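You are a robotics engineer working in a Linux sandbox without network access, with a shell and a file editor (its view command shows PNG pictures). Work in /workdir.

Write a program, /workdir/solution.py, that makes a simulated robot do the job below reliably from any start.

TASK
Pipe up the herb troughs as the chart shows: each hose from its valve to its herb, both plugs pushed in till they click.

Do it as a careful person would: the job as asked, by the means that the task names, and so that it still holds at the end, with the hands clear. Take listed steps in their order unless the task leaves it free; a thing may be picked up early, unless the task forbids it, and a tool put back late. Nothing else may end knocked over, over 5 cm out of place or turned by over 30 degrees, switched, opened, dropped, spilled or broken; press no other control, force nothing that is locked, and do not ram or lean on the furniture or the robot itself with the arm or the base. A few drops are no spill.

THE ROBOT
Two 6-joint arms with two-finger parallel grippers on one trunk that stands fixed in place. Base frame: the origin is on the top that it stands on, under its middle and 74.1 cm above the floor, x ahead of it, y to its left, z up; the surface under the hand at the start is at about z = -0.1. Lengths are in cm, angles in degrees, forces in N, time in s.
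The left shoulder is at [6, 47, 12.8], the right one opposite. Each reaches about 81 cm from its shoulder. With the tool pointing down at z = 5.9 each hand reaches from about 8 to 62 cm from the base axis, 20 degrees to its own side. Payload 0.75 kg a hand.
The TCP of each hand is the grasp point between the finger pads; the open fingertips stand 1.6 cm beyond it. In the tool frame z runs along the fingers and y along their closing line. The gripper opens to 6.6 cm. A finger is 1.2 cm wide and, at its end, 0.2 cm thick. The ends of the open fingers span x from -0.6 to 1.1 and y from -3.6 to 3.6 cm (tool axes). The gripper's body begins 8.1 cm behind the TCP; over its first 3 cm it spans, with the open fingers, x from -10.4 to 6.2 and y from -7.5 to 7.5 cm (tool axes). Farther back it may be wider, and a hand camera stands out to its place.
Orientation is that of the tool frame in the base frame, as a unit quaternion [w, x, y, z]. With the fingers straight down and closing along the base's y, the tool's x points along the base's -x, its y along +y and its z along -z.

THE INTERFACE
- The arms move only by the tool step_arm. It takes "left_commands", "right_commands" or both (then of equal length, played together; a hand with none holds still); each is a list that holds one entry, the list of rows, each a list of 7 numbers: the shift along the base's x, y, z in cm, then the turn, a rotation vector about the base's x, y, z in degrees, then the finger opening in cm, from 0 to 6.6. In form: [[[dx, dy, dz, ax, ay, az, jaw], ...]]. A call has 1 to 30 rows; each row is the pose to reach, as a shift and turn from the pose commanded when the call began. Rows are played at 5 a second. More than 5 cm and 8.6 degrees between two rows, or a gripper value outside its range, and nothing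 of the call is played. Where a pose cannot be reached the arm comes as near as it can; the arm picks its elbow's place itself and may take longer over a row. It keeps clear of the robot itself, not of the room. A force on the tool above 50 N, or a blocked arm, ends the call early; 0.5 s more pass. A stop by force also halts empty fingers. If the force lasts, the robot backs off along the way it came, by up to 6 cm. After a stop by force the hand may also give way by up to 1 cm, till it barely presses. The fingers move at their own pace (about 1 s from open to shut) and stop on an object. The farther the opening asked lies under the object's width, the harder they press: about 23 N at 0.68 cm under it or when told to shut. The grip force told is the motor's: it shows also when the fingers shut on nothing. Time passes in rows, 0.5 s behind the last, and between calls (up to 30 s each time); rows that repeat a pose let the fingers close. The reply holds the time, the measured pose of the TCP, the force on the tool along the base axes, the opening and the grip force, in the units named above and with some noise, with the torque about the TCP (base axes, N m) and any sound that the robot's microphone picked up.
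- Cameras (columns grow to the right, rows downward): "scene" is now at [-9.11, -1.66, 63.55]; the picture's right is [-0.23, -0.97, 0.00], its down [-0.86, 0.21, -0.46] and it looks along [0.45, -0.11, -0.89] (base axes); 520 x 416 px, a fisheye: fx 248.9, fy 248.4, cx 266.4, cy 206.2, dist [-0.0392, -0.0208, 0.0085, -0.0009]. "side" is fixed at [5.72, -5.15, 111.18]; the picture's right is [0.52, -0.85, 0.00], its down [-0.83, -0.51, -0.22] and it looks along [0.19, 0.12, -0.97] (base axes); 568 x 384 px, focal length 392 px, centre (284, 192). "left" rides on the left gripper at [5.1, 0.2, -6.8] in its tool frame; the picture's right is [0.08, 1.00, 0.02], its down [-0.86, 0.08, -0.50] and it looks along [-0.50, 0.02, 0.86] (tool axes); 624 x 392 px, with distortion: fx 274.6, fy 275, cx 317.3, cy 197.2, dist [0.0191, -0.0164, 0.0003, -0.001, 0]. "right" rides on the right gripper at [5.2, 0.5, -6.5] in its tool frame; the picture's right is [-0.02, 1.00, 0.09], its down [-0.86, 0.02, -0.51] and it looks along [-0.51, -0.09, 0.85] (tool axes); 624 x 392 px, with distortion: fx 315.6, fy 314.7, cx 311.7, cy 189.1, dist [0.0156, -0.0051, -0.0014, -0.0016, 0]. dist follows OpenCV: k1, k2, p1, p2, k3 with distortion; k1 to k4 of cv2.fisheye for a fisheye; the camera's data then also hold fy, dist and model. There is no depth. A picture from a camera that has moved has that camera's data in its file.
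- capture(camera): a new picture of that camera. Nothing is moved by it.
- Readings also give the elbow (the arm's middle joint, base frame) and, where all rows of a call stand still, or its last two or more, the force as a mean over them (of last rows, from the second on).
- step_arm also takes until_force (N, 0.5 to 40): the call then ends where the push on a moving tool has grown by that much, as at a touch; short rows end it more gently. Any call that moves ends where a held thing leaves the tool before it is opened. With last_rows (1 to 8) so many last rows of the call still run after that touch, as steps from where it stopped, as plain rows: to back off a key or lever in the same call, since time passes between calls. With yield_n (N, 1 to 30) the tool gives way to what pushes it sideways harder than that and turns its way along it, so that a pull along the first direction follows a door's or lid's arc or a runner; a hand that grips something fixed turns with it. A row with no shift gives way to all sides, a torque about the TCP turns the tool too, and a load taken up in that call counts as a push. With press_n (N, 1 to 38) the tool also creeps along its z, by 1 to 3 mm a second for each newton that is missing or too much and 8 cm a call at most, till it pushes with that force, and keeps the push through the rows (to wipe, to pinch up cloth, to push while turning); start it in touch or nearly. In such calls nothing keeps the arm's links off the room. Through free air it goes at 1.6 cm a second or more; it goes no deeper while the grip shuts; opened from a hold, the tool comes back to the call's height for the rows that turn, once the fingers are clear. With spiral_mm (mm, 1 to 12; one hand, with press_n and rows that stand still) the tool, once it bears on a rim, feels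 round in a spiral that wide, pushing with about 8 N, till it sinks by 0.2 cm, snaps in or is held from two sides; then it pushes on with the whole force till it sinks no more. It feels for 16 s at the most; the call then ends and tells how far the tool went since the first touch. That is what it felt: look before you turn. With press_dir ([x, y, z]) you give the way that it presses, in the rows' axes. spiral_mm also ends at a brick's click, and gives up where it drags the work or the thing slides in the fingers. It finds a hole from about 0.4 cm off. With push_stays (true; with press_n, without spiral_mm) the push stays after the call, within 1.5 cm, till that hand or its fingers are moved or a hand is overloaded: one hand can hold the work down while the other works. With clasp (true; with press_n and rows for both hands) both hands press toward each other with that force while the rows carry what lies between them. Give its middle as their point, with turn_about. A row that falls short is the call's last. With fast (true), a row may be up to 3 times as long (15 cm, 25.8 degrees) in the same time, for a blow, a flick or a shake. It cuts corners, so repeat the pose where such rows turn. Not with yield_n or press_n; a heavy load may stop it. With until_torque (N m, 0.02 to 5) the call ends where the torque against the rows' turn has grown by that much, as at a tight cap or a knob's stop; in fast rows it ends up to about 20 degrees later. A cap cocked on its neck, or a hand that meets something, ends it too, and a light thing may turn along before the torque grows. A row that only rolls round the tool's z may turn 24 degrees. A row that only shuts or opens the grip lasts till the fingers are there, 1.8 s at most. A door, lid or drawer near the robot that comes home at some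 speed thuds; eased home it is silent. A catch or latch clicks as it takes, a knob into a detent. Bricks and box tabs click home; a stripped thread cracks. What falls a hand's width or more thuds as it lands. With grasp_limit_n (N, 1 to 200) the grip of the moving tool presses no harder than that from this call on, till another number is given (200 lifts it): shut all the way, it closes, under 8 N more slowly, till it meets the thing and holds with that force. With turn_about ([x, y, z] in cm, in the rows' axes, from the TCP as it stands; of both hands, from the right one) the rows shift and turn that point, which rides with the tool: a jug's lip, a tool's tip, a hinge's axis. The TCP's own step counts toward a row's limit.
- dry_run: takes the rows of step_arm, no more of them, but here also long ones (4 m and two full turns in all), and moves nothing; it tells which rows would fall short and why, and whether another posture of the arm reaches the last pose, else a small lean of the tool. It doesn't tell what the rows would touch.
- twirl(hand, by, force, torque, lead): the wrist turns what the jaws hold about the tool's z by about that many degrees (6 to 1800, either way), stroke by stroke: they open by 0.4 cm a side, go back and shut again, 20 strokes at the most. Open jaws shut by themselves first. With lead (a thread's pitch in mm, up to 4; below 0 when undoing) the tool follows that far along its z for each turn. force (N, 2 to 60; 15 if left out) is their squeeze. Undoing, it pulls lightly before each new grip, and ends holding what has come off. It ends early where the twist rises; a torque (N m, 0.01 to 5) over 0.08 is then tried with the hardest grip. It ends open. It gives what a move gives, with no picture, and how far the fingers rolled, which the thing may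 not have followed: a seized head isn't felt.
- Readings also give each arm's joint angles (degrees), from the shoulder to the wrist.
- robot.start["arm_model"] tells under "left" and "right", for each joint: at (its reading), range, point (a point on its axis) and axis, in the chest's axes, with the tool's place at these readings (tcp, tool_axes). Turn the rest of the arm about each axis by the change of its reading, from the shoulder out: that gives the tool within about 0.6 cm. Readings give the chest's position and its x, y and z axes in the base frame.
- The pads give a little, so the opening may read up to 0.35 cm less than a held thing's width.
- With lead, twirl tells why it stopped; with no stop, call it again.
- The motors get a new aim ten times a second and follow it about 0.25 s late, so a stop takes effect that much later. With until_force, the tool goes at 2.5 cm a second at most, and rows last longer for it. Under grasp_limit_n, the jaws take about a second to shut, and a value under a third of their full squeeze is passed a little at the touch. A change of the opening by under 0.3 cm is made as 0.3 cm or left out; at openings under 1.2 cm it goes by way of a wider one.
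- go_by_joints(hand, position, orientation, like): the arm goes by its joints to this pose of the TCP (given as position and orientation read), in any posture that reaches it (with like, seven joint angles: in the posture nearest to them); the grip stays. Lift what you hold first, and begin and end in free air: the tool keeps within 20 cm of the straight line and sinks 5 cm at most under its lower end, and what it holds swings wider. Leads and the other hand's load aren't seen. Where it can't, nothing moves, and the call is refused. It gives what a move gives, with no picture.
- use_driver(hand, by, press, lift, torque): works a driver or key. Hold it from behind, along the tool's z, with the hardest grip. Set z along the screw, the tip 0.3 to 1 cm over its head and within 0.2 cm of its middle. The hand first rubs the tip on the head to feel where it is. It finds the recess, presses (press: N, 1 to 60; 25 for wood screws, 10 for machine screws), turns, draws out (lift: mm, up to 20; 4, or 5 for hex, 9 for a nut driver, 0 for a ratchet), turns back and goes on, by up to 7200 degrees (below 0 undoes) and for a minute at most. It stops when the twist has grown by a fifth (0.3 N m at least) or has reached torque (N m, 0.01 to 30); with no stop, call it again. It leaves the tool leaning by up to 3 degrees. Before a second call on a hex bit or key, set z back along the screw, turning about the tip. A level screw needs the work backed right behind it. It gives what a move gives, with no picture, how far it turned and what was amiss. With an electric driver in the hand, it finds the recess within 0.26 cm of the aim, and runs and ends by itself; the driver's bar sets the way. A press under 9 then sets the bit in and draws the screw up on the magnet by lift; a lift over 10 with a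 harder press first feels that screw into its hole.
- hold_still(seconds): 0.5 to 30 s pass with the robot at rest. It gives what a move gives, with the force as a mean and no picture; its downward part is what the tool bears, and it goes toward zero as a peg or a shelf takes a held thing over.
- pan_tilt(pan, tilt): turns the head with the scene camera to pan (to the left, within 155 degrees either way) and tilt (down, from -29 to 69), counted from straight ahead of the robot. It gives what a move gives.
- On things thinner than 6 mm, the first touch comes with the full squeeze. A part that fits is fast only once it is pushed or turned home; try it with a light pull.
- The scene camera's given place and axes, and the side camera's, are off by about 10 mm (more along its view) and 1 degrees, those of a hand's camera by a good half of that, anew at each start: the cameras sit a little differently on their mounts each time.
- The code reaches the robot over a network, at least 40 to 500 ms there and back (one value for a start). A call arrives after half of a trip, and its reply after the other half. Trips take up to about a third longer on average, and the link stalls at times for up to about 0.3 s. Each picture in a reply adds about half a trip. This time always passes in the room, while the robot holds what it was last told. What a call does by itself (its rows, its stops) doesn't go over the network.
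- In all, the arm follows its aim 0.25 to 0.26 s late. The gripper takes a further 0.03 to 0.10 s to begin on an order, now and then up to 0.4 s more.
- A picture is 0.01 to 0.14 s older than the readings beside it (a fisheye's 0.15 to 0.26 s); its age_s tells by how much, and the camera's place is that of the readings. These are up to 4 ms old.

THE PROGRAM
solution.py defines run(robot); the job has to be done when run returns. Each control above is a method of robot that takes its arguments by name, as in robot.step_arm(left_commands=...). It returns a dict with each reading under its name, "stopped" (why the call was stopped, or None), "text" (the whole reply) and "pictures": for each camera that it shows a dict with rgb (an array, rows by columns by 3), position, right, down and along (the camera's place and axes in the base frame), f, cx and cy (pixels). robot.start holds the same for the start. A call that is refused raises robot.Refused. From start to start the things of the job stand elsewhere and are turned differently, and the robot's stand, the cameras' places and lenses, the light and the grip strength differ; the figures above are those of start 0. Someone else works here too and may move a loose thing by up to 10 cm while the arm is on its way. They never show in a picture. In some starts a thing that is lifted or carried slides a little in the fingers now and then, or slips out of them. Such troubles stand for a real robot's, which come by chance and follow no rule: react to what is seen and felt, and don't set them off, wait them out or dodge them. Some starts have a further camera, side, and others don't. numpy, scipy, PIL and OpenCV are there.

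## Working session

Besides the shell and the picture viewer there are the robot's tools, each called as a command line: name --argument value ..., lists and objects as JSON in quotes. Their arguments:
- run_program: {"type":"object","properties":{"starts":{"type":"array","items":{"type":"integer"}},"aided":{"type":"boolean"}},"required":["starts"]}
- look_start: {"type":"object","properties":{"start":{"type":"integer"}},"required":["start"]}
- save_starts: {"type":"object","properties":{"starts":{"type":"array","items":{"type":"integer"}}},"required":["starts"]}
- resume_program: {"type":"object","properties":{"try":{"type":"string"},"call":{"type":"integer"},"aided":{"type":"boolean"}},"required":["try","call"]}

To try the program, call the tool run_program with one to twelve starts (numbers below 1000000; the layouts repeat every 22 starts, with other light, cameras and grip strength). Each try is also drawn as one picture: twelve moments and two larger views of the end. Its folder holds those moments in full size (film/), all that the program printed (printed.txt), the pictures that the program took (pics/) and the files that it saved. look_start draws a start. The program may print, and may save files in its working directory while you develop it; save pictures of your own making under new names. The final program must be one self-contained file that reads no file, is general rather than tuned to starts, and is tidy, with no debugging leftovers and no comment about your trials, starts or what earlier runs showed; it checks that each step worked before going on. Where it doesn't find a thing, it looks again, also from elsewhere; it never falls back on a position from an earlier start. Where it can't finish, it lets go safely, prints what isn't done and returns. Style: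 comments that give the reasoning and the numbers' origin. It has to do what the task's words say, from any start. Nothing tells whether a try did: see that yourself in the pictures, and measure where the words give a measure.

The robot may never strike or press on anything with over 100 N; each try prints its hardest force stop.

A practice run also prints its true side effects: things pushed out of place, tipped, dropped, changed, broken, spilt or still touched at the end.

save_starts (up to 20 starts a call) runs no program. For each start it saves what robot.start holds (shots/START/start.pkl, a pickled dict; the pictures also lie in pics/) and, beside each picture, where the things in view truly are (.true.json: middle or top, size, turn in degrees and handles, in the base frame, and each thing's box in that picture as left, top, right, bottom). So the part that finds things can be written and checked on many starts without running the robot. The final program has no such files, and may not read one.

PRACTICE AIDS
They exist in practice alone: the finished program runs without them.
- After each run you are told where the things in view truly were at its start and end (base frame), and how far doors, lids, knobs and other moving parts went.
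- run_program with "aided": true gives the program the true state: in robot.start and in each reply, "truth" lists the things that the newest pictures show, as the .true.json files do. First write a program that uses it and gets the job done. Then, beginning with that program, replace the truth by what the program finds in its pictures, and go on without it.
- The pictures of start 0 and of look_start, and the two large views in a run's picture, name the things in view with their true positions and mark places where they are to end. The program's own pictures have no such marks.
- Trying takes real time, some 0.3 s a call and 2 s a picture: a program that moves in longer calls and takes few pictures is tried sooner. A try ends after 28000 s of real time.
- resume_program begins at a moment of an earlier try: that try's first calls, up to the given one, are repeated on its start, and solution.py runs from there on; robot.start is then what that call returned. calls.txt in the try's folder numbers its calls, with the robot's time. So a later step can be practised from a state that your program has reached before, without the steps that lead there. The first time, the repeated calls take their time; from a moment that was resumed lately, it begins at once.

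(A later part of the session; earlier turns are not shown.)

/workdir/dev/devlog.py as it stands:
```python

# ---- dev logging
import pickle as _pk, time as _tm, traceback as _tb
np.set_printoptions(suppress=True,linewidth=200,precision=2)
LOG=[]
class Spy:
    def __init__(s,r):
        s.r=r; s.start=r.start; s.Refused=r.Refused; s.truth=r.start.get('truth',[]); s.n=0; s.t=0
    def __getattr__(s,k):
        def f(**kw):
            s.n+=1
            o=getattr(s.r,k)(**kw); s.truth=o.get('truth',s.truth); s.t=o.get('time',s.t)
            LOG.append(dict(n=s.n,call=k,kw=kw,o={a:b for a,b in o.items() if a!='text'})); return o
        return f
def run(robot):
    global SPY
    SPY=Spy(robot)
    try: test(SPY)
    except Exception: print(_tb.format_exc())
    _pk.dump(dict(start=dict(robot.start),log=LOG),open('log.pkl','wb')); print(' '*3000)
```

```bash
cd /workdir && wc -l parts/*.py dev/*.py && cat dev/build.sh && cat parts/10_base.py parts/20_arm.py
```

```text
    91 parts/10_base.py
   210 parts/20_arm.py
   323 parts/30_view.py
   251 parts/40_things.py
   113 parts/50_plan.py
   369 parts/60_job.py
    11 dev/aid.py
    10 dev/an1.py
    28 dev/an_col.py
    73 dev/ba.py
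    23 dev/base0.py
    56 dev/base1.py
    39 dev/cal_finger.py
    29 dev/calib8.py
    14 dev/cam0.py
     7 dev/crop.py
    19 dev/data8.py
    20 dev/devlog.py
    17 dev/lay.py
    17 dev/mont.py
    26 dev/o_box.py
    46 dev/o_ins.py
    12 dev/o_plan.py
  1357 dev/sol.py
    27 dev/stiff.py
    18 dev/t_ctl.py
    15 dev/t_hand.py
    39 dev/t_ins.py
    41 dev/t_ins2.py
    41 dev/t_ins3.py
    18 dev/t_k.py
    15 dev/truths.py
  3375 total
#!/bin/bash
cd /workdir; cat parts/*.py > dev/sol.py
if [ -n "$1" ]; then cat dev/sol.py $* dev/devlog.py > solution.py; else cp dev/sol.py solution.py; fi
python3 -m py_compile solution.py
import itertools

import cv2
import numpy as np
from scipy import ndimage
from scipy.optimize import least_squares, linear_sum_assignment
from scipy.spatial.transform import Rotation

# ---------------------------------------------------------------------------
# Dimensions (cm), measured on rectified pictures of the parts. All parts share
# one size factor of a few percent, which is estimated while surveying.
# ---------------------------------------------------------------------------
BODY_R, BODY_HALF = 0.69, 1.28      # the plug's coloured barrel
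SPIGOT_R, TIP = 0.25, 2.275         # TIP: barrel's middle to the spigot's end
SLEEVE_R, SLEEVE_END_R = 0.44, 0.33  # the black sleeve, as long as the spigot
HOSE_R = 0.25
SEATED = 0.9                        # how deep the spigot is when it clicks
SOCKET_Z, LABEL_Z = 4.6, 7.05       # above the table, on all three boxes
HOLE_R, DISC_R = 0.26, 0.985        # a socket's hole; the black disc round it on a trough
LABEL_HALF = (2.8, 0.75)
FACE = 4.62                         # a box's middle to its front face

UP = np.array([0.0, 0.0, 1.0])
SIGNS = np.array([-1.0, 1.0])
TOOL_DOWN = np.diag([-1.0, 1.0, -1.0])
FINGER_END = 1.6                    # fingertips beyond the TCP
JAW_OPEN = 6.6
COLOURS = ("red", "yellow", "blue", "white", "orange")
CAMERA_ERROR = np.array([0.8, 0.8, 1.3, 1.0, 1.0, 1.0])    # cm and degrees, as the robot's data say


class Setback(Exception):
    """A step did not work; the caller makes the hand safe and tries anew."""


def turn(vector):
    """Rotation matrix of a rotation vector in degrees."""
    return cv2.Rodrigues(np.radians(np.asarray(vector, float)))[0]


def turn_of(matrix):
    return np.degrees(Rotation.from_matrix(matrix).as_rotvec())


def square_up(matrix):
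    """The rotation nearest to a matrix of rounded axes."""
    u, _, vt = np.linalg.svd(matrix)
    return u @ vt


def norm(v):
    return np.linalg.norm(v, axis=-1)


def unit(v):
    return v / (norm(v)[..., None] + 1e-12)


def wrap(angle):
    return (angle + 180.0) % 360.0 - 180.0


def heading(yaw, pitch=0.0):
    yaw, pitch = np.radians(yaw), np.radians(pitch)
    return np.array([np.cos(yaw) * np.cos(pitch), np.sin(yaw) * np.cos(pitch), np.sin(pitch)])


def yaw_of(v):
    return np.degrees(np.arctan2(v[1], v[0]))


def pitch_of(v):
    return np.degrees(np.arctan2(v[2], norm(v[:2])))


def attitude(yaw, tilt, roll=0.0):
    """Tool axes for a level plug that points along yaw: the fingers lean
    forward by tilt, and the whole hand is rolled about the plug."""
    return turn([0, 0, yaw]) @ turn([roll, 0, 0]) @ turn([0, -tilt, 0]) @ TOOL_DOWN


def between(poses, cm, degrees):
    """Poses after the first, on straight lines through the others, at most that far apart."""
    steps = []
    for (p0, r0), (p1, r1) in zip(poses, poses[1:]):
        shift, spin = np.subtract(p1, p0), turn_of(r1 @ r0.T)
        n = max(1, int(np.ceil(max(norm(shift) / cm, norm(spin) / degrees))))
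        steps += [(p0 + shift * k / n, turn(spin * k / n) @ r0) for k in range(1, n + 1)]
    return steps


# ---------------------------------------------------------------------------
# The arms
# ---------------------------------------------------------------------------
class Chain:
    """Kinematics of one arm, from the robot's own arm model."""

    JOINTS = [0, 1, 3, 4, 5, 6]     # the model's third entry is a locked joint

    def __init__(self, model, chest):
        self.at = np.array(model["at"])[self.JOINTS]
        self.range = np.array(model["range"])[self.JOINTS]
        self.points = np.array(model["point"])[self.JOINTS] + chest
        self.axes = unit(np.array(model["axis"])[self.JOINTS])
        self.tcp = np.array(model["tcp"]) + chest
        self.tool = square_up(np.array(model["tool_axes"]).T)

    def links(self, q):
        """TCP, tool axes, and each joint's point and axis."""
        rot, shift = np.eye(3), np.zeros(3)
        points, axes = np.empty((6, 3)), np.empty((6, 3))
        for k in range(6):
            points[k], axes[k] = rot @ self.points[k] + shift, rot @ self.axes[k]
            rot = rot @ turn(self.axes[k] * (q[k] - self.at[k]))
            shift = points[k] - rot @ self.points[k]
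        return rot @ self.tcp + shift, rot @ self.tool, points, axes

    def pose(self, q):
        return self.links(q)[:2]

    def solve(self, p, rot, q):
        """Joint angles near q that give the pose, or None if there are none."""
        q = np.array(q, float)
        for _ in range(25):
            tcp, tool, points, axes = self.links(q)
            error = np.r_[p - tcp, np.degrees(cv2.Rodrigues(rot @ tool.T)[0].ravel())]
            if abs(error).max() < 2e-3:
                return q
            jac = np.vstack([np.radians(np.cross(axes, tcp - points).T), axes.T])
            step = np.linalg.solve(jac.T @ jac + 1e-5 * np.eye(6), jac.T @ error)
            q += step * min(1.0, 25.0 / abs(step).max())
        return None

    def follow(self, q, poses):
        """Joint angles for a run of poses that starts near q, or None."""
        track = []
        for p, rot in poses:
            q = self.solve(p, rot, q)
            if q is None:
                return None
            track.append(q)
        return np.array(track)


class Friction:
    """Learns by how much each joint's command has to lead the joint.

    A joint only moves once its command leads it by a friction angle, over a
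    degree at the shoulder, and it sags with its load by as much again: each is
    a centimetre at the fingers. One Kalman filter per joint fits
    lead = way * (a + b * load) + c * load + d to every move that is made.
    """

    # Starting values (degrees) from stepping each joint to and fro.
    STICK = np.array([0.15, 1.1, 0.4, 0.12, 0.15, 0.05])
    SAG = np.array([0.0, 0.6, 0.5, 0.0, 0.0, 0.0])

    def __init__(self, chain):
        self.chain = chain
        self.state = np.c_[self.STICK, np.zeros(6), self.SAG, np.zeros(6)]
        self.cov = np.array([np.diag(np.square([0.3 * k, 0.3 * k, 0.6, 0.2])) for k in self.STICK])

    def terms(self, q, way):
        _, _, points, axes = self.chain.links(q)
        load = np.cross(axes, points[5] - points)[:, 2] / 50.0    # about 1 at full stretch
        return np.c_[way, way * abs(load), load, np.ones(6)]

    def lead(self, q, way):
        return (self.terms(q, way) * self.state).sum(axis=1)

    def learn(self, q, way, lead, usable, travel):
        for j, h in enumerate(self.terms(q, way)):
            self.cov[j, 3, 3] += 0.05 ** 2 + (0.01 * travel) ** 2
            if usable[j]:
                gain = self.cov[j] @ h / (h @ self.cov[j] @ h + 0.12 ** 2)
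                self.state[j] += gain * np.clip(lead[j] - h @ self.state[j], -1.5, 1.5)
                self.cov[j] -= np.outer(gain, h @ self.cov[j])


class Arm:
    """Moves one soft arm and keeps its latest readings.

    The fingers are up to 1.5 cm and 6 degrees from where the motors say. That is
    modelled as an error in each joint: a fixed part, and a part that wanders
    with the posture. Both are learnt from what the hand's camera sees.
    """

    ROW_CM, ROW_DEG, ROWS = 4.8, 8.3, 30    # within step_arm's 5 cm, 8.6 deg, 30 rows
    STIFFNESS = np.array([270, 270, 270, 90, 90, 40])   # N cm per degree, with the fingers pinned
    WANDER = np.array([0.2, 0.3, 0.3, 0.6, 0.6, 0.6])   # degrees: a few mm each at the fingers

    def __init__(self, robot, name, belief):
        self.robot, self.name, self.belief = robot, name, belief
        self.side = 1 if name == "left" else -1
        self.chain = Chain(robot.start["arm_model"][name], np.array(robot.start["chest position"]))
        self.friction = Friction(self.chain)
        self.offsets = belief.add(0, [1.0, 0.7, 0.7, 3.0, 3.0, 3.0])
        self.wander = belief.add(0, self.WANDER)
        self.mount = belief.add(0, 0.6 * CAMERA_ERROR)
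        self.way = np.zeros(6)      # the way each joint was last turned
        self.heard = []
        self.q_read = np.array(robot.start[name + "_joint angles"], float)[Chain.JOINTS]
        self.read(robot.start)
        p, rot = self.aim = self.chain.pose(self.q_read)
        place, axes = camera_pose(robot.start["pictures"][name])
        self.camera = ((place - p) @ rot, rot.T @ axes)     # in the tool's frame
        self.jaw = min(self.opening, JAW_OPEN)

    @property
    def q(self):
        return self.q_read + self.belief.x[self.offsets] + self.belief.x[self.wander]

    def pose(self):
        return self.chain.pose(self.q)

    def read(self, reply):
        w, x, y, z = reply[self.name + "_orientation"]
        self.note_pose(np.array(reply[self.name + "_position"]), Rotation.from_quat([x, y, z, w]).as_matrix(),
                       np.array(reply[self.name + "_joint angles"], float)[Chain.JOINTS])
        self.opening = reply[self.name + "_opening"]
        if reply.get("heard"):
            self.heard.append(str(reply["heard"]))

    def note_pose(self, p, rot, near):
        # The pose is told more finely than the joint angles, so refine them by it.
        q = self.chain.solve(p, rot, near)
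        q = near if q is None else q
        self.belief.fade(self.wander, np.exp(-(0.1 + abs(q - self.q_read).max()) / 60), self.WANDER)
        self.q_read = q

    def look(self):
        picture = self.robot.capture(camera=self.name)["pictures"][self.name]
        # The arm may have crept since its last reply; the camera's place tells.
        place, axes = camera_pose(picture)
        rot = axes @ self.camera[1].T
        self.note_pose(place - rot @ self.camera[0], rot, self.q_read)
        view = View(picture, self.belief, self.mount, self)
        Fingers(self).hide(view)
        return view

    def command(self, poses, rest=2):
        """Commands straight lines through the poses (as the motors count), then rests."""
        rows = between([self.aim, *poses], self.ROW_CM, self.ROW_DEG)
        rows += [(rows or [self.aim])[-1]] * rest
        while rows:
            p0, r0 = self.aim
            # A row's turn counts from the call's start and must stay under half a turn.
            part = list(itertools.takewhile(lambda row: norm(turn_of(row[1] @ r0.T)) < 150, rows[:self.ROWS]))
            rows = rows[len(part):]
            table = [[*map(float, p - p0), *map(float, turn_of(r @ r0.T)), float(self.jaw)] for p, r in part]
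            reply = self.robot.step_arm(**{self.name + "_commands": [table]})
            self.read(reply)
            self.aim = part[-1]
            if reply["stopped"]:
                self.aim = self.chain.pose(self.q_read)
                raise Setback(f"the {self.name} arm {reply['stopped']}")

    def anchor(self):
        """Sets the commanded pose to a known one: step_arm only takes changes."""
        x, y, z, w = Rotation.from_matrix(self.aim[1]).as_quat()
        like = np.insert(self.q_read, 2, 0.0)
        self.read(self.robot.go_by_joints(hand=self.name, position=self.aim[0].tolist(),
                                          orientation=[w, x, y, z], like=like.tolist()))

    def move(self, p, rot, via=(), pace=1.0, push=None):
        """Goes to a pose, allowing for the joints' errors and friction.
        push is a force (N) to exert meanwhile. It is None in free air, and only
        such moves tell anything about the friction."""
        start = self.q_read
        track = self.chain.follow(self.q, between([self.pose(), *via, (p, rot)], 3.0 * pace, 6.0 * pace))
        if track is None:
            raise Setback(f"a pose is out of the {self.name} arm's reach")
        track = track - (self.q - start)
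        rows = []
        for before, q in zip([start, *track], track):
            self.way = np.where(abs(q - before) < 0.03, self.way, np.sign(q - before))
            lead = self.friction.lead(q, self.way)
            if push is not None:
                # Just aiming deeper would push away from the shoulder, as the arm is
                # seven times stiffer that way than across; so each joint gets its share.
                tcp, _, points, joint_axes = self.chain.links(q)
                lead += np.cross(joint_axes, tcp - points) @ push / self.STIFFNESS
            rows.append(self.chain.pose(q + lead))
        self.command(rows)
        if push is None:
            seen = q + lead - self.q_read
            usable = (self.way * (self.q_read - start) > 0.1) | (self.way * (seen - lead) > 0)
            self.friction.learn(self.q_read, self.way, seen, usable, abs(q - start)[:3].max())

    def settle(self, p, rot, within=0.1, tries=4):
        for _ in range(tries):
            at, axes = self.pose()
            if norm(at - p) < within and norm(turn_of(axes @ rot.T)) < 1.5:
                break
            self.move(p, rot, pace=0.3)

    def set_jaw(self, jaw):
        self.jaw = jaw
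        self.command([], rest=4)
```

```bash
cd /workdir && cat parts/30_view.py
```

```text
# ---------------------------------------------------------------------------
# Pictures, and learning from the outlines in them
# ---------------------------------------------------------------------------
class Belief:
    """One Kalman filter for all that is uncertain: the errors of the joints and
    cameras, the table's height, the parts' size and where the things are."""

    def __init__(self):
        self.x, self.cov = np.zeros(0), np.zeros((0, 0))
        self.room = self.add([-0.3, 1.0], [0.7, 0.025])

    @property
    def table(self):
        return self.x[self.room[0]]

    @property
    def size(self):
        return self.x[self.room[1]]

    def add(self, values, sigma):
        index = len(self.x) + np.arange(len(sigma))
        self.x, self.cov = np.pad(self.x, (0, len(index))), np.pad(self.cov, (0, len(index)))
        self.reset(index, values, sigma)
        return index

    def reset(self, index, values, sigma):
        self.x[index] = values
        self.cov[index] = self.cov[:, index] = 0
        self.loosen(index, sigma)

    def loosen(self, index, sigma):
        self.cov[index, index] += np.square(sigma)

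    def fade(self, index, keep, sigma):
        self.x[index] *= keep
        self.cov[index] *= keep
        self.cov[:, index] *= keep
        self.loosen(index, sigma * np.sqrt(1 - keep ** 2))


def camera_pose(picture):
    axes = np.array([picture["right"], picture["down"], picture["along"]], float).T
    return np.array(picture["position"], float), square_up(axes)


class View:
    """A picture with its camera, which rides on an arm if one is given."""

    def __init__(self, picture, belief, mount, arm=None):
        self.belief, self.mount, self.arm = belief, mount, arm
        self.index = np.r_[mount, arm.offsets, arm.wander] if arm else mount
        self.given = arm.camera if arm else camera_pose(picture)
        self.f = np.array([picture["f"], picture.get("fy", picture["f"])], float)
        self.centre = np.array([picture["cx"], picture["cy"]], float)
        self.dist = np.array(picture.get("dist", np.zeros(5)), float)
        self.fisheye = picture.get("model") == "fisheye"
        self.place()
        # Dividing by the table's colour takes out exposure and colour cast. The
        # table is what most of the pale pixels show that look steeply down.
        raw = np.asarray(picture["rgb"], np.float32)
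        uv = np.mgrid[4:raw.shape[1]:8, 4:raw.shape[0]:8].reshape(2, -1).T
        rgb, rays = raw[uv[:, 1], uv[:, 0]], self.rays(uv)
        pale = (rgb.min(axis=1) > 0.4 * rgb.max(axis=1)) & (rgb.max(axis=1) > 50) & (rgb[:, 0] > 0.75 * rgb[:, 1])
        table = pale & (rays[:, 2] < -0.65) & ((rays[:, 0] > 0.2) | bool(arm))
        self.rgb = raw / (np.median(rgb[table], axis=0) if table.sum() > 30 else np.float32(130))
        self.grey = self.rgb.mean(axis=2)
        self.masks = colour_masks(blur(self.rgb, 0.5 if self.fisheye else 1.0))
        self.hidden = np.zeros(self.grey.shape, bool)       # where the robot hides the room

    def place(self):
        """Puts the camera where the belief has it; rot's columns are right, down and along."""
        (p, rot), error = self.given, self.belief.x[self.mount]
        hand, axes = self.arm.pose() if self.arm else (np.zeros(3), np.eye(3))
        self.p, self.rot = hand + axes @ (p + rot @ error[:3]), axes @ rot @ turn(error[3:])

    def project(self, points):
        c = (np.asarray(points, float) - self.p) @ self.rot
        xy = c[..., :2] / np.maximum(c[..., 2:], 0.1)
        r2, k = (xy ** 2).sum(axis=-1, keepdims=True), self.dist
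        if self.fisheye:
            r = np.sqrt(r2) + 1e-9
            t = np.arctan(r)
            xy = xy * t * (1 + k[0] * t ** 2 + k[1] * t ** 4 + k[2] * t ** 6 + k[3] * t ** 8) / r
        else:
            r2 = np.minimum(r2, 3.0)    # beyond the picture the polynomial would fold back
            shear = np.clip(xy, -2, 2) @ k[[3, 2]]
            xy = xy * (1 + k[0] * r2 + k[1] * r2 ** 2 + k[4] * r2 ** 3 + 2 * shear[..., None]) + r2 * k[[3, 2]]
        return xy * self.f + self.centre

    def rays(self, pixels):
        matrix = np.array([[self.f[0], 0, self.centre[0]], [0, self.f[1], self.centre[1]], [0, 0, 1]])
        undistort = cv2.fisheye.undistortPoints if self.fisheye else cv2.undistortPoints
        xy = undistort(np.array(pixels, float).reshape(-1, 1, 2), matrix, self.dist).reshape(-1, 2)
        return unit(np.c_[xy, np.ones(len(xy))] @ self.rot.T)

    def on_level(self, pixels, z):
        rays = self.rays(pixels)
        return self.p + rays * ((z - self.p[2]) / np.minimum(rays[:, 2:], -1e-3))

    def sample(self, image, points):
        return pixels_at(image, self.project(points))

    def fill(self, points, grow=0):
        """Mask of the points' convex hull in the picture."""
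        mask = np.zeros(self.grey.shape, np.uint8)
        corners = np.clip(self.project(points), -20000, 20000).round().astype(np.int32)
        cv2.fillConvexPoly(mask, cv2.convexHull(corners), 1)
        return widen(mask, grow)


def pixels_at(image, uv):
    """The image at subpixel places, zero outside it."""
    image, uv = np.asarray(image, np.float32), np.asarray(uv, np.float32)
    rows = uv.reshape(uv.shape[0] if uv.ndim > 2 else 1, -1, 2)
    return cv2.remap(image, rows, None, cv2.INTER_LINEAR).reshape(uv.shape[:-1] + image.shape[2:])


def widen(mask, by):
    disc = cv2.getStructuringElement(cv2.MORPH_ELLIPSE, (2 * by + 1, 2 * by + 1))
    return cv2.dilate(mask.astype(np.uint8), disc) > 0


def blur(image, sigma):
    return cv2.GaussianBlur(np.asarray(image, np.float32), (0, 0), sigma)


def blobs(mask, least):
    """The pixels (column, row) of each patch of a mask, the largest first."""
    count, labels = cv2.connectedComponents(mask.astype(np.uint8))
    areas = np.bincount(labels.ravel())
    return [np.argwhere(labels == k)[:, ::-1] for k in np.argsort(-areas) if k and areas[k] >= least]


def colour_masks(rgb):
    """Sorts pixels by colour, the table being (1, 1, 1). The limits lie in the
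    gaps between the parts' clusters of hue and saturation."""
    hue, saturation, value = np.moveaxis(cv2.cvtColor(rgb, cv2.COLOR_RGB2HSV), -1, 0)
    hue = (hue + 60) % 360 - 60
    strong = (saturation > 0.42) & (value > 0.16)
    warm = strong & (hue > -22) & (hue < 33)
    red = rgb[..., 1] < 0.36 * rgb[..., 0]
    return {"red": warm & (red | (hue < 6)),
            "orange": warm & ~red & (hue >= 6),
            "yellow": strong & (hue >= 33) & (hue < 65),
            "blue": strong & (hue > 205) & (hue < 240) & (saturation > 0.5),
            "white": (saturation < 0.42) & (rgb[..., 2] > 0.45) & (rgb[..., 2] > 0.9 * value),
            "clay": warm,
            "black": value < 0.25,
            "green": (hue > 112) & (hue < 185) & (saturation > 0.18) & (value > 0.08) & (value < 1.0)}


# Weights of red, green and blue that bring a colour out and are blind to the
# table and its shadows. Being linear, they leave a blurred edge in its place.
TINTS = {"red": (1, -0.5, -0.5), "orange": (1, 0, -1), "yellow": (0.3, 0.7, -1), "blue": (-1, 0, 1),
         "white": (0, 0, 1), "clay": (1, -0.5, -0.5), "green": (-0.8, 1, -0.2)}
TINT, DARK = 0, 1       # the two feature images in which a thing's edges are sought


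class Thing:
    """Something whose pose is learnt from its outlines in a picture. A subclass
    gives colour, index (its entries in the belief), frame() and edges()."""

    def world(self, points):
        origin, axes = self.frame()
        return origin + np.asarray(points, float) @ axes.T

    def outline(self, view, feature, corners, count, sign=1, behind=()):
        """Edge points round a convex part, as rows of place (3), outward normal in
        the picture (2) and feature. The feature falls outward if sign is 1.
        Points that other convex parts cover (behind) are left out."""
        corners = np.asarray(corners, float)
        uv = view.project(self.world(corners)).astype(np.float32)
        ring = cv2.convexHull(uv, returnPoints=False).ravel()
        starts, sides = corners[ring], corners[np.roll(ring, -1)] - corners[ring]
        rays = unit(self.world(starts) - view.p)
        swept = np.r_[0, np.cumsum(norm(np.roll(rays, -1, axis=0) - rays))]
        at = np.interp((np.arange(count) + 0.5) / count * swept[-1], swept, np.arange(len(swept)))
        k = at.astype(int)
        points = starts[k] + sides[k] * (at - k)[:, None]
        uv = view.project(self.world(points))
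        normals = unit(view.project(self.world(points + 0.01 * unit(sides[k]))) - uv)[:, ::-1] * [sign, -sign]
        shown = np.ones(count, bool)
        for part in behind:
            shown &= pixels_at(view.fill(self.world(part), 1), uv) < 0.5
        return np.c_[points, normals, np.full(count, feature)][shown]

    def features(self, view):
        """The tint and darkness images, scaled so that a proper edge is a step of 1."""
        own = view.masks[self.colour] & (~view.hidden | self.in_front)
        expected = own & view.fill(self.world(self.edges(view)[:, :3]))
        own = expected if expected.sum() > 60 else own
        if own.sum() < 20:
            return None
        tint = view.rgb @ np.float32(TINTS[self.colour])
        return np.array([tint / max(np.median(tint[own]), 0.02), -view.grey / np.median(view.grey[own])])


class Fit:
    """Moves a thing and the camera, within what the belief allows, until the
    thing's outlines lie on the picture's edges. The unknowns z are counted in
    the belief's standard deviations."""

    def __init__(self, view, thing, seed=0):
        self.view, self.thing, self.belief = view, thing, view.belief
        self.index = np.r_[view.index, thing.index].astype(int)
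        self.prior = self.belief.x[self.index].copy()
        self.root = np.linalg.cholesky(self.belief.cov[np.ix_(self.index, self.index)])
        self.z = np.zeros(len(self.index))
        self.features = thing.features(view)
        self.clear = ~view.hidden | thing.in_front
        self.met = self.seen = 0.0
        if self.features is not None:
            self.search(np.random.default_rng(seed))
            self.refine()
            self.suppose(0 * self.z)

    def suppose(self, z):
        self.belief.x[self.index] = self.prior + self.root @ z
        self.view.place()

    def linearise(self):
        """The edge points, their pixels, and how these move with z."""
        def pixels(z):
            self.suppose(z)
            return self.view.project(self.thing.world(edges[:, :3]))

        self.suppose(self.z)
        edges = self.thing.edges(self.view)
        moved = np.stack([pixels(self.z + 1e-3 * e) for e in np.eye(len(self.z))], axis=-1)
        uv = pixels(self.z)
        return edges, uv, (moved - uv[..., None]) / 1e-3

    def search(self, rng):
        """Random search that narrows round by round (cross-entropy method). It
        scores poses on edge maps that are smeared as wide as the poses scatter."""
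        near = self.clear & widen(self.view.masks[self.thing.colour], 7)
        slopes = [np.dstack(np.gradient(blur(image, 1.0))[::-1] * near) for image in self.features]
        slopes = [np.clip(np.dstack([-slope, slope]) - 0.04, 0, 0.25) for slope in slopes]
        ways, scatter = None, 2.0 * np.eye(6)
        for step in range(16):
            edges, uv, jac = self.linearise()
            inside = (abs(uv / self.view.centre - 1) < 1.1).all(axis=1)
            if inside.sum() < 8:
                return
            edges, uv, jac = edges[inside], uv[inside], jac[inside]
            if ways is None:    # a rigid thing's picture can change in six ways only
                ways = np.linalg.svd(jac.reshape(-1, len(self.z)), full_matrices=False)[2][:6]
            trials = rng.multivariate_normal(np.zeros(6), scatter, 1500)
            shifts = np.moveaxis(jac @ ways.T @ trials.T, -1, 0)
            spread = np.median(norm(shifts[:100]))
            if spread < 1.5:
                return
            width = 1 + 2 * int(np.clip(0.35 * spread, 1, 25))
            facing = np.maximum(np.c_[edges[:, 3:5], -edges[:, 3:5]], 0)
            score = -0.1 * norm(self.z + trials @ ways) ** 2
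            # Print has dark edges too, so the colour leads the first rounds.
            for feature in np.unique(edges[:, 5]).astype(int)[:1 + (step >= 3)]:
                own = edges[:, 5] == feature
                smeared = width * cv2.blur(cv2.blur(slopes[feature], (width, width)), (width, width))
                hits = np.einsum("tnk,nk->tn", pixels_at(smeared, (uv + shifts)[:, own]), facing[own])
                score += np.minimum(hits, 0.7).sum(axis=1)
            best = trials[np.argsort(-score)[:50]]
            self.z += best[:20].mean(axis=0) @ ways
            scatter = 1.3 * np.cov(best.T)

    def refine(self):
        """Gauss-Newton steps towards the steepest fall across each edge point."""
        for reach in (5, 3, 2):
            edges, uv, jac = self.linearise()
            normals = edges[:, 3:5]
            offsets = np.arange(-reach - 2, reach + 2.01, 0.5)
            track = uv[:, None] + offsets[:, None] * normals[:, None]
            visible = pixels_at(self.clear, track).min(axis=1) > 0.99
            track[..., 1] += edges[:, 5:] * len(self.clear)     # the feature images lie below one another
            # Three tracks side by side even out the grain.
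            aside = (normals[:, ::-1] * [1, -1])[:, None]
            profile = np.mean([pixels_at(np.vstack(self.features), track + k * aside) for k in (-1, 0, 1)], axis=0)
            fall = -2 * ndimage.gaussian_filter1d(profile, 1.4, axis=1, order=1)
            k = 3 + (fall * np.exp(-0.5 * (offsets / reach) ** 2))[:, 3:-3].argmax(axis=1)
            low, peak, high = (fall[np.arange(len(k)), k + d] for d in (-1, 0, 1))
            gap = offsets[k] + 0.5 * np.clip(0.5 * (high - low) / np.maximum(2 * peak - low - high, 1e-6), -1, 1)
            # A sharp unit step falls by about 0.35 a pixel; grain by under 0.03.
            trust = np.clip((peak - 0.03) / 0.09, 0, 1) * visible
            # An edge is good to half a pixel, and the models to half a millimetre.
            slack = np.hypot(0.5, 0.04 * self.view.f[0] / norm(self.thing.world(edges[:, :3]) - self.view.p))
            jac = np.einsum("ni,nij->nj", normals, jac)
            for _ in range(4):
                # Neighbouring points share their errors, so each counts a quarter.
                weight = 0.25 * trust / slack ** 2 / (1 + (2 * gap / (reach * slack)) ** 2)
                self.information = jac.T @ (jac * weight[:, None]) + np.eye(len(self.z))
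                step = np.linalg.solve(self.information, jac.T @ (weight * gap) - self.z)
                self.z += step
                gap = gap - jac @ step
        self.seen = visible.sum()
        self.met = ((abs(gap) < 1.5 * slack) & (trust > 0.3)).sum() / max(self.seen, 1)
        self.dev = (edges, uv, gap, trust, visible, slack)

    def values(self, index):
        """What the fit makes of some of the belief's entries."""
        x = self.belief.x.copy()
        x[self.index] = self.prior + self.root @ self.z
        return x[index]

    def accept(self, met=0.5, seen=15):
        """Lets the belief learn from the fit, if that share of that many points was met."""
        if self.met < met or self.seen < seen:
            return False
        gain = np.linalg.solve(self.root, self.belief.cov[self.index]).T
        self.belief.x += gain @ self.z
        self.belief.cov -= gain @ (np.eye(len(self.z)) - np.linalg.inv(self.information)) @ gain.T
        self.belief.cov = (self.belief.cov + self.belief.cov.T) / 2
        self.view.place()
        return True


def learn(view, thing, met=0.6, seen=15):
    """Fits the thing, searching anew while the fit is poor; tells whether it was found."""
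    fits = [Fit(view, thing)]
    while len(fits) < 4 and fits[-1].met < 0.8:
        fits.append(Fit(view, thing, len(fits)))
    return max(fits, key=lambda fit: fit.met * fit.seen - 0.3 * fit.z @ fit.z).accept(met, seen)
```

```bash
cd /workdir && cat parts/40_things.py
```

```text
# ---------------------------------------------------------------------------
# The things
# ---------------------------------------------------------------------------
def cuboid(xs, ys, zs):
    return np.array(list(itertools.product(xs, ys, zs)), float)


def circle(x, radius, y=0.0, z=0.0):
    """Points round a circle that faces along x."""
    angles = np.linspace(0, 2 * np.pi, 32, endpoint=False)
    return np.c_[np.full(32, x), y + radius * np.cos(angles), z + radius * np.sin(angles)]


class Fingers(Thing):
    """An arm's own fingertips, which show how its camera sits on the hand."""

    colour, index, in_front = "black", [], True

    def __init__(self, arm):
        self.frame, self.gap = arm.pose, arm.opening / 2 + 0.05

    def wedge(self, side, length):
        """A finger's last cm: its end, 1 by 0.15 cm, and how it grows from there."""
        end = np.array([[-0.4, 0, 0], [0.6, 0, 0], [0.6, 0.15, 0], [-0.4, 0.15, 0]]) + [0, self.gap, FINGER_END]
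        growth = np.array([[-0.17, 0, -1], [0.2, 0, -1], [0.2, 0.44, -1], [-0.17, 0.44, -1]])
        return np.vstack([end, end + length * growth]) * [1, side, 1]

    def edges(self, view):
        edges = np.vstack([self.outline(view, TINT, self.wedge(side, 2.0), 60) for side in (1, -1)])
        return edges[edges[:, 2] > FINGER_END - 1.7]

    def features(self, view):
        return np.array([-view.grey, -view.grey])

    def hide(self, view):
        # Farther back the fingers bulge out of the wedge; there their blackness tells.
        for side in (1, -1):
            corners = self.world(self.wedge(side, 7.0))
            view.hidden |= view.fill(corners, 3) | view.fill(corners, 16) & widen(view.grey < 0.1, 2)


class Box(Thing):
    """The valve block or a trough. Its frame stands on the table under its
    middle, with x pointing the way that plugs go in."""

    in_front = False

    def __init__(self, belief, name, half_length, sockets):
        self.belief, self.name, self.half_length, self.sockets = belief, name, half_length, sockets
        self.is_trough = name != "valve block"
        self.colour = "clay" if self.is_trough else "green"
        self.pose = belief.add(0, np.ones(3))
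        self.index = np.r_[self.pose, belief.room]
        self.filled, self.labels = set(), {}        # by the socket's y
        if self.is_trough:      # walls, and a rim that stands out from them
            self.body = np.vstack([cuboid(FACE * SIGNS, (half_length - 0.15) * SIGNS, [0.26]),
                                   cuboid(4.7 * SIGNS, (half_length - 0.08) * SIGNS, [9.25])])
            plants = [cuboid([-3, 3], y + 3 * SIGNS, [9, 14]) for y in sockets]
            self.bulk = [cuboid(4.7 * SIGNS, half_length * SIGNS, [0, 9.3]), *plants]
        else:                   # the green part, which fills the front half of a grey foot
            self.body = cuboid([-FACE, 0], 9.52 * SIGNS, [2.14, 8.03])
            handles = cuboid([-4.0, -0.4], 8.5 * SIGNS, [8, 10])
            self.bulk = [self.body, cuboid(4.8 * SIGNS, half_length * SIGNS, [0, 2.2]), handles]

    def frame(self):
        x, y, yaw = self.belief.x[self.pose]
        return np.array([x, y, self.belief.table]), self.belief.size * turn([0, 0, yaw])

    @property
    def yaw(self):
        return self.belief.x[self.pose[2]]

    def edges(self, view):
        edges = [self.outline(view, TINT, self.body, 70)]
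        if view.arm is None:    # the scene camera shows no finer detail
            return edges[0]
        for y in self.sockets:
            if y not in self.filled:
                edges.append(self.outline(view, DARK, circle(-FACE, HOLE_R, y, SOCKET_Z), 12))
            if y not in self.filled and self.is_trough:
                edges.append(self.outline(view, TINT, circle(-FACE, DISC_R, y, SOCKET_Z), 20, -1))
            if self.is_trough:
                label = cuboid([-FACE], y + LABEL_HALF[0] * SIGNS, LABEL_Z + LABEL_HALF[1] * SIGNS)
                edges.append(self.outline(view, TINT, label, 24, -1))
        return np.vstack(edges)

    def locate(self, view, allowed):
        """Looks for the box afresh among the allowed pixels of a scene picture."""
        patches = blobs(widen(view.masks[self.colour] & allowed, 2), 300)[:2]
        before, sigma, guesses = self.belief.x[self.pose].copy(), [2.5, 2.5, 14], []
        for pixels, yaw in itertools.product(patches, range(-60, 61, 30)):
            place = view.on_level(pixels, self.belief.table + 5).mean(axis=0)
            self.belief.reset(self.pose, [*(place - self.body[:, 0].mean() * heading(yaw))[:2], yaw], sigma)
            fit = Fit(view, self)
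            guesses.append((fit.met, *fit.values(self.pose)))
        self.belief.reset(self.pose, max(guesses)[1:] if guesses else before, sigma)
        return learn(view, self)

    def read_labels(self, view):
        for y in set(self.sockets) - set(self.labels):
            half, ink = ((2.65, 0.65), -1) if self.is_trough else ((0.8, 0.75), 1)
            label = lettering(view, self, -FACE, y - half[0] * SIGNS, LABEL_Z, half[1], ink)
            if label is not None:
                self.labels[y] = label


class Plug(Thing):
    """The plug that is being worked on, lying in the room or held by an arm.
    Its frame is at the barrel's middle, with x towards the spigot."""

    BARREL = np.vstack([circle(-BODY_HALF, BODY_R), circle(BODY_HALF, BODY_R)])
    SPIGOT = np.vstack([circle(BODY_HALF, SPIGOT_R), circle(TIP - 0.1, SPIGOT_R)])
    SLEEVE = np.vstack([circle(-BODY_HALF, SLEEVE_R), circle(-TIP, SLEEVE_END_R)])
    HOSE = np.vstack([circle(-TIP, SLEEVE_END_R), circle(-TIP - 2, 2 * HOSE_R)])

    def __init__(self, belief):
        self.belief, self.colour, self.arm = belief, None, None
        self.pose = belief.add(0, np.ones(5))       # place, yaw and pitch
        self.index = np.r_[self.pose, belief.room]

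    def expect(self, colour, place, yaw, sigma=(0.6, 0.6, 0.4, 10, 5)):
        """Starts from a rough sighting. The plug may rest on a hose or another plug."""
        self.colour, self.arm = colour, None
        self.belief.reset(self.pose, [*(place - self.belief.table * UP), yaw, 0], sigma)

    def take(self, arm):
        """From now on the plug rides with the hand, whose pads have centred and squared it."""
        (place, axes), (p, rot) = self.frame(), arm.pose()
        x, _, z = (place - p) @ rot
        way = axes[:, 0] @ rot @ TOOL_DOWN
        self.arm = arm
        self.belief.reset(self.pose, [x, 0, z, 180 * (way[0] < 0), pitch_of(way)], [0.2, 0.07, 0.2, 1.0, 4])

    def hide(self, view):
        for part in (self.BARREL, self.SPIGOT, self.SLEEVE, self.HOSE):
            view.hidden |= view.fill(self.world(part), 2)

    @property
    def in_front(self):
        return self.arm is not None

    def frame(self):
        *place, yaw, pitch = self.belief.x[self.pose]
        axes = self.belief.size * turn([0, 0, yaw]) @ turn([0, -pitch, 0])
        if self.arm is None:
            return place + self.belief.table * UP, axes
        p, rot = self.arm.pose()
        return p + rot @ place, rot @ TOOL_DOWN @ axes

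    def edges(self, view):
        return np.vstack([self.outline(view, TINT, self.BARREL, 50, behind=[self.SLEEVE, self.HOSE]),
                          self.outline(view, TINT, self.SLEEVE, 30, -1, behind=[self.HOSE]),
                          self.outline(view, DARK, self.SPIGOT, 10, behind=[self.BARREL])])


class Chart(Thing):
    """The chart. Its frame is at the middle of its lower edge, with x into the board."""

    colour, in_front = "blue", False
    HALF, HEIGHT, RAISED, LEAN = 21.45, 30.5, 12.6, 12.0
    HEADER = cuboid([0], HALF * SIGNS, [25.7, HEIGHT])
    ROWS = 4.2 + 4.07 * np.arange(4, -1, -1)
    SWATCHES, DIGITS, WORDS = (9.9, -5.6), (18.3, 14.2), (-8.45, -20.6)     # places along y

    def __init__(self, belief):
        self.belief = belief
        self.pose = belief.add(0, np.ones(4))
        self.index = np.r_[self.pose, belief.room]

    def frame(self):
        x, y, z, yaw = self.belief.x[self.pose]
        return np.array([x, y, self.belief.table + z]), turn([0, 0, yaw]) @ turn([0, self.LEAN, 0])

    def edges(self, view):
        swatches = [cuboid([0], y + 2.3 * SIGNS, z + 1.1 * SIGNS) for y in self.SWATCHES for z in self.ROWS]
        return np.vstack([self.outline(view, 0, self.HEADER, 80), *(self.outline(view, 1, s, 8) for s in swatches)])

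    def features(self, view):
        return np.array([-view.grey, np.ptp(view.rgb, axis=2)])     # the header is dark, the swatches coloured

    def locate(self, view):
        """The header is the largest dark patch in front of the back wall."""
        height = self.belief.table + self.RAISED + 27.5
        for pixels in blobs((view.grey < 0.5) & view.fill(cuboid([45, 90], [-35, 35], [height])), 80)[:3]:
            x, y, _ = view.on_level([pixels.mean(axis=0)], height)[0]
            self.belief.reset(self.pose, [x - 5.8, y, self.RAISED, 0], [3, 3, 0.3, 5])
            if learn(view, self):
                return True
        return False

    def read(self, view):
        """Each row's colour, and the pictures of its valve number and its herb."""
        shares = [[view.sample(view.masks[colour], self.world(cuboid([0], self.SWATCHES, z + 0.4 * SIGNS))).mean()
                   for colour in COLOURS] for z in self.ROWS]
        colours = [COLOURS[k] for k in linear_sum_assignment(shares, maximize=True)[1]]
        digits = [lettering(view, self, 0, self.DIGITS, z + 0.35, 2.0) for z in self.ROWS]
        words = [lettering(view, self, 0, self.WORDS, z + 0.3, 2.0) for z in self.ROWS]
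        return colours, digits, words


def lettering(view, thing, x, ys, z, half_height, ink=-1):
    """The print in a field of a thing's face, cut to its own extent and brought to
    a common size; None if any of the field is hidden. ink is 1 for light print."""
    down, across = np.linspace(z + half_height, z - half_height, 40), np.linspace(*ys, 120)
    field = thing.world(cuboid([x], across, down).reshape(120, 40, 3).swapaxes(0, 1))
    if view.sample(~view.hidden, field).min() < 0.99:
        return None
    patch = ink * view.sample(view.grey, field)
    patch -= np.percentile(patch, 20)
    inked = patch > 0.5 * np.percentile(patch, 97)
    rows, columns = np.flatnonzero(inked.mean(axis=1) > 0.08), np.flatnonzero(inked.mean(axis=0) > 0.06)
    if len(rows) < 5 or len(columns) < 5:
        return None
    patch = patch[rows[0]:rows[-1] + 1, columns[0]:columns[-1] + 1]
    patch = blur(cv2.resize(patch, (48, 16), interpolation=cv2.INTER_AREA), 1.0).ravel()
    return unit(patch - patch.mean())


def find_plugs(view, colour, allowed, most=2):
    """Loose plugs of a colour among the allowed pixels, the clearest first, as
    (place, yaw). A plug is a barrel of colour with a black hose behind it."""
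    mask, tint = view.masks[colour] & allowed, view.rgb @ np.float32(TINTS[colour])
    if colour == "white":   # it differs from the table round it by its brightness alone, most of all in blue
        window = (21, 21) if view.fisheye else (121, 121)
        around = cv2.blur(mask * tint, window) / (cv2.blur(np.float32(mask), window) + 1e-3)
        tint = 2.5 * (tint / (around + 1e-3) - 1.1)
    paint = mask * np.clip(tint / 0.5, 0, 1)
    pixels = np.argwhere(cv2.blur(paint, (3, 3)) > 0.6)[:, ::-1]
    if len(pixels) == 0:
        return []
    places = view.on_level(pixels[::1 + len(pixels) // 800], view.belief.table + BODY_R + 0.1)
    yaws = np.arange(-180, 180, 10)
    turns = np.array([turn([0, 0, yaw]).T for yaw in yaws])

    def mean(image, points):
        return view.sample(image, places[:, None, None] + points @ turns).mean(axis=-1)

    rim = np.vstack([cuboid([-0.8, 0, 0.8], 1.25 * SIGNS, [0]), cuboid(2.1 * SIGNS, 0.5 * SIGNS, [0])])
    dark = np.clip((0.85 - view.rgb.max(axis=2)) / 0.4, 0, 1)
    score = (mean(paint, cuboid([-1, -0.5, 0, 0.5, 1], [-0.35, 0, 0.35], [0])) - 0.7 * mean(paint, rim)
             + 0.6 * mean(dark, cuboid(np.linspace(-3.8, -1.9, 5), [0], [-0.15]))
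             - 0.25 * mean(dark, cuboid([3.0, 3.5, 4.0], [0], [-0.3])))
    found = []
    while len(found) < most and score.max() > 0.7:      # a clear plug scores about 1.4
        k, way = np.unravel_index(score.argmax(), score.shape)
        found.append((places[k], yaws[way], score.max()))
        offsets = (places - places[k]) @ turns[way].T
        score[(abs(offsets[:, 0]) < 2.2) & (abs(offsets[:, 1]) < 1.1)] = 0
    return found
```

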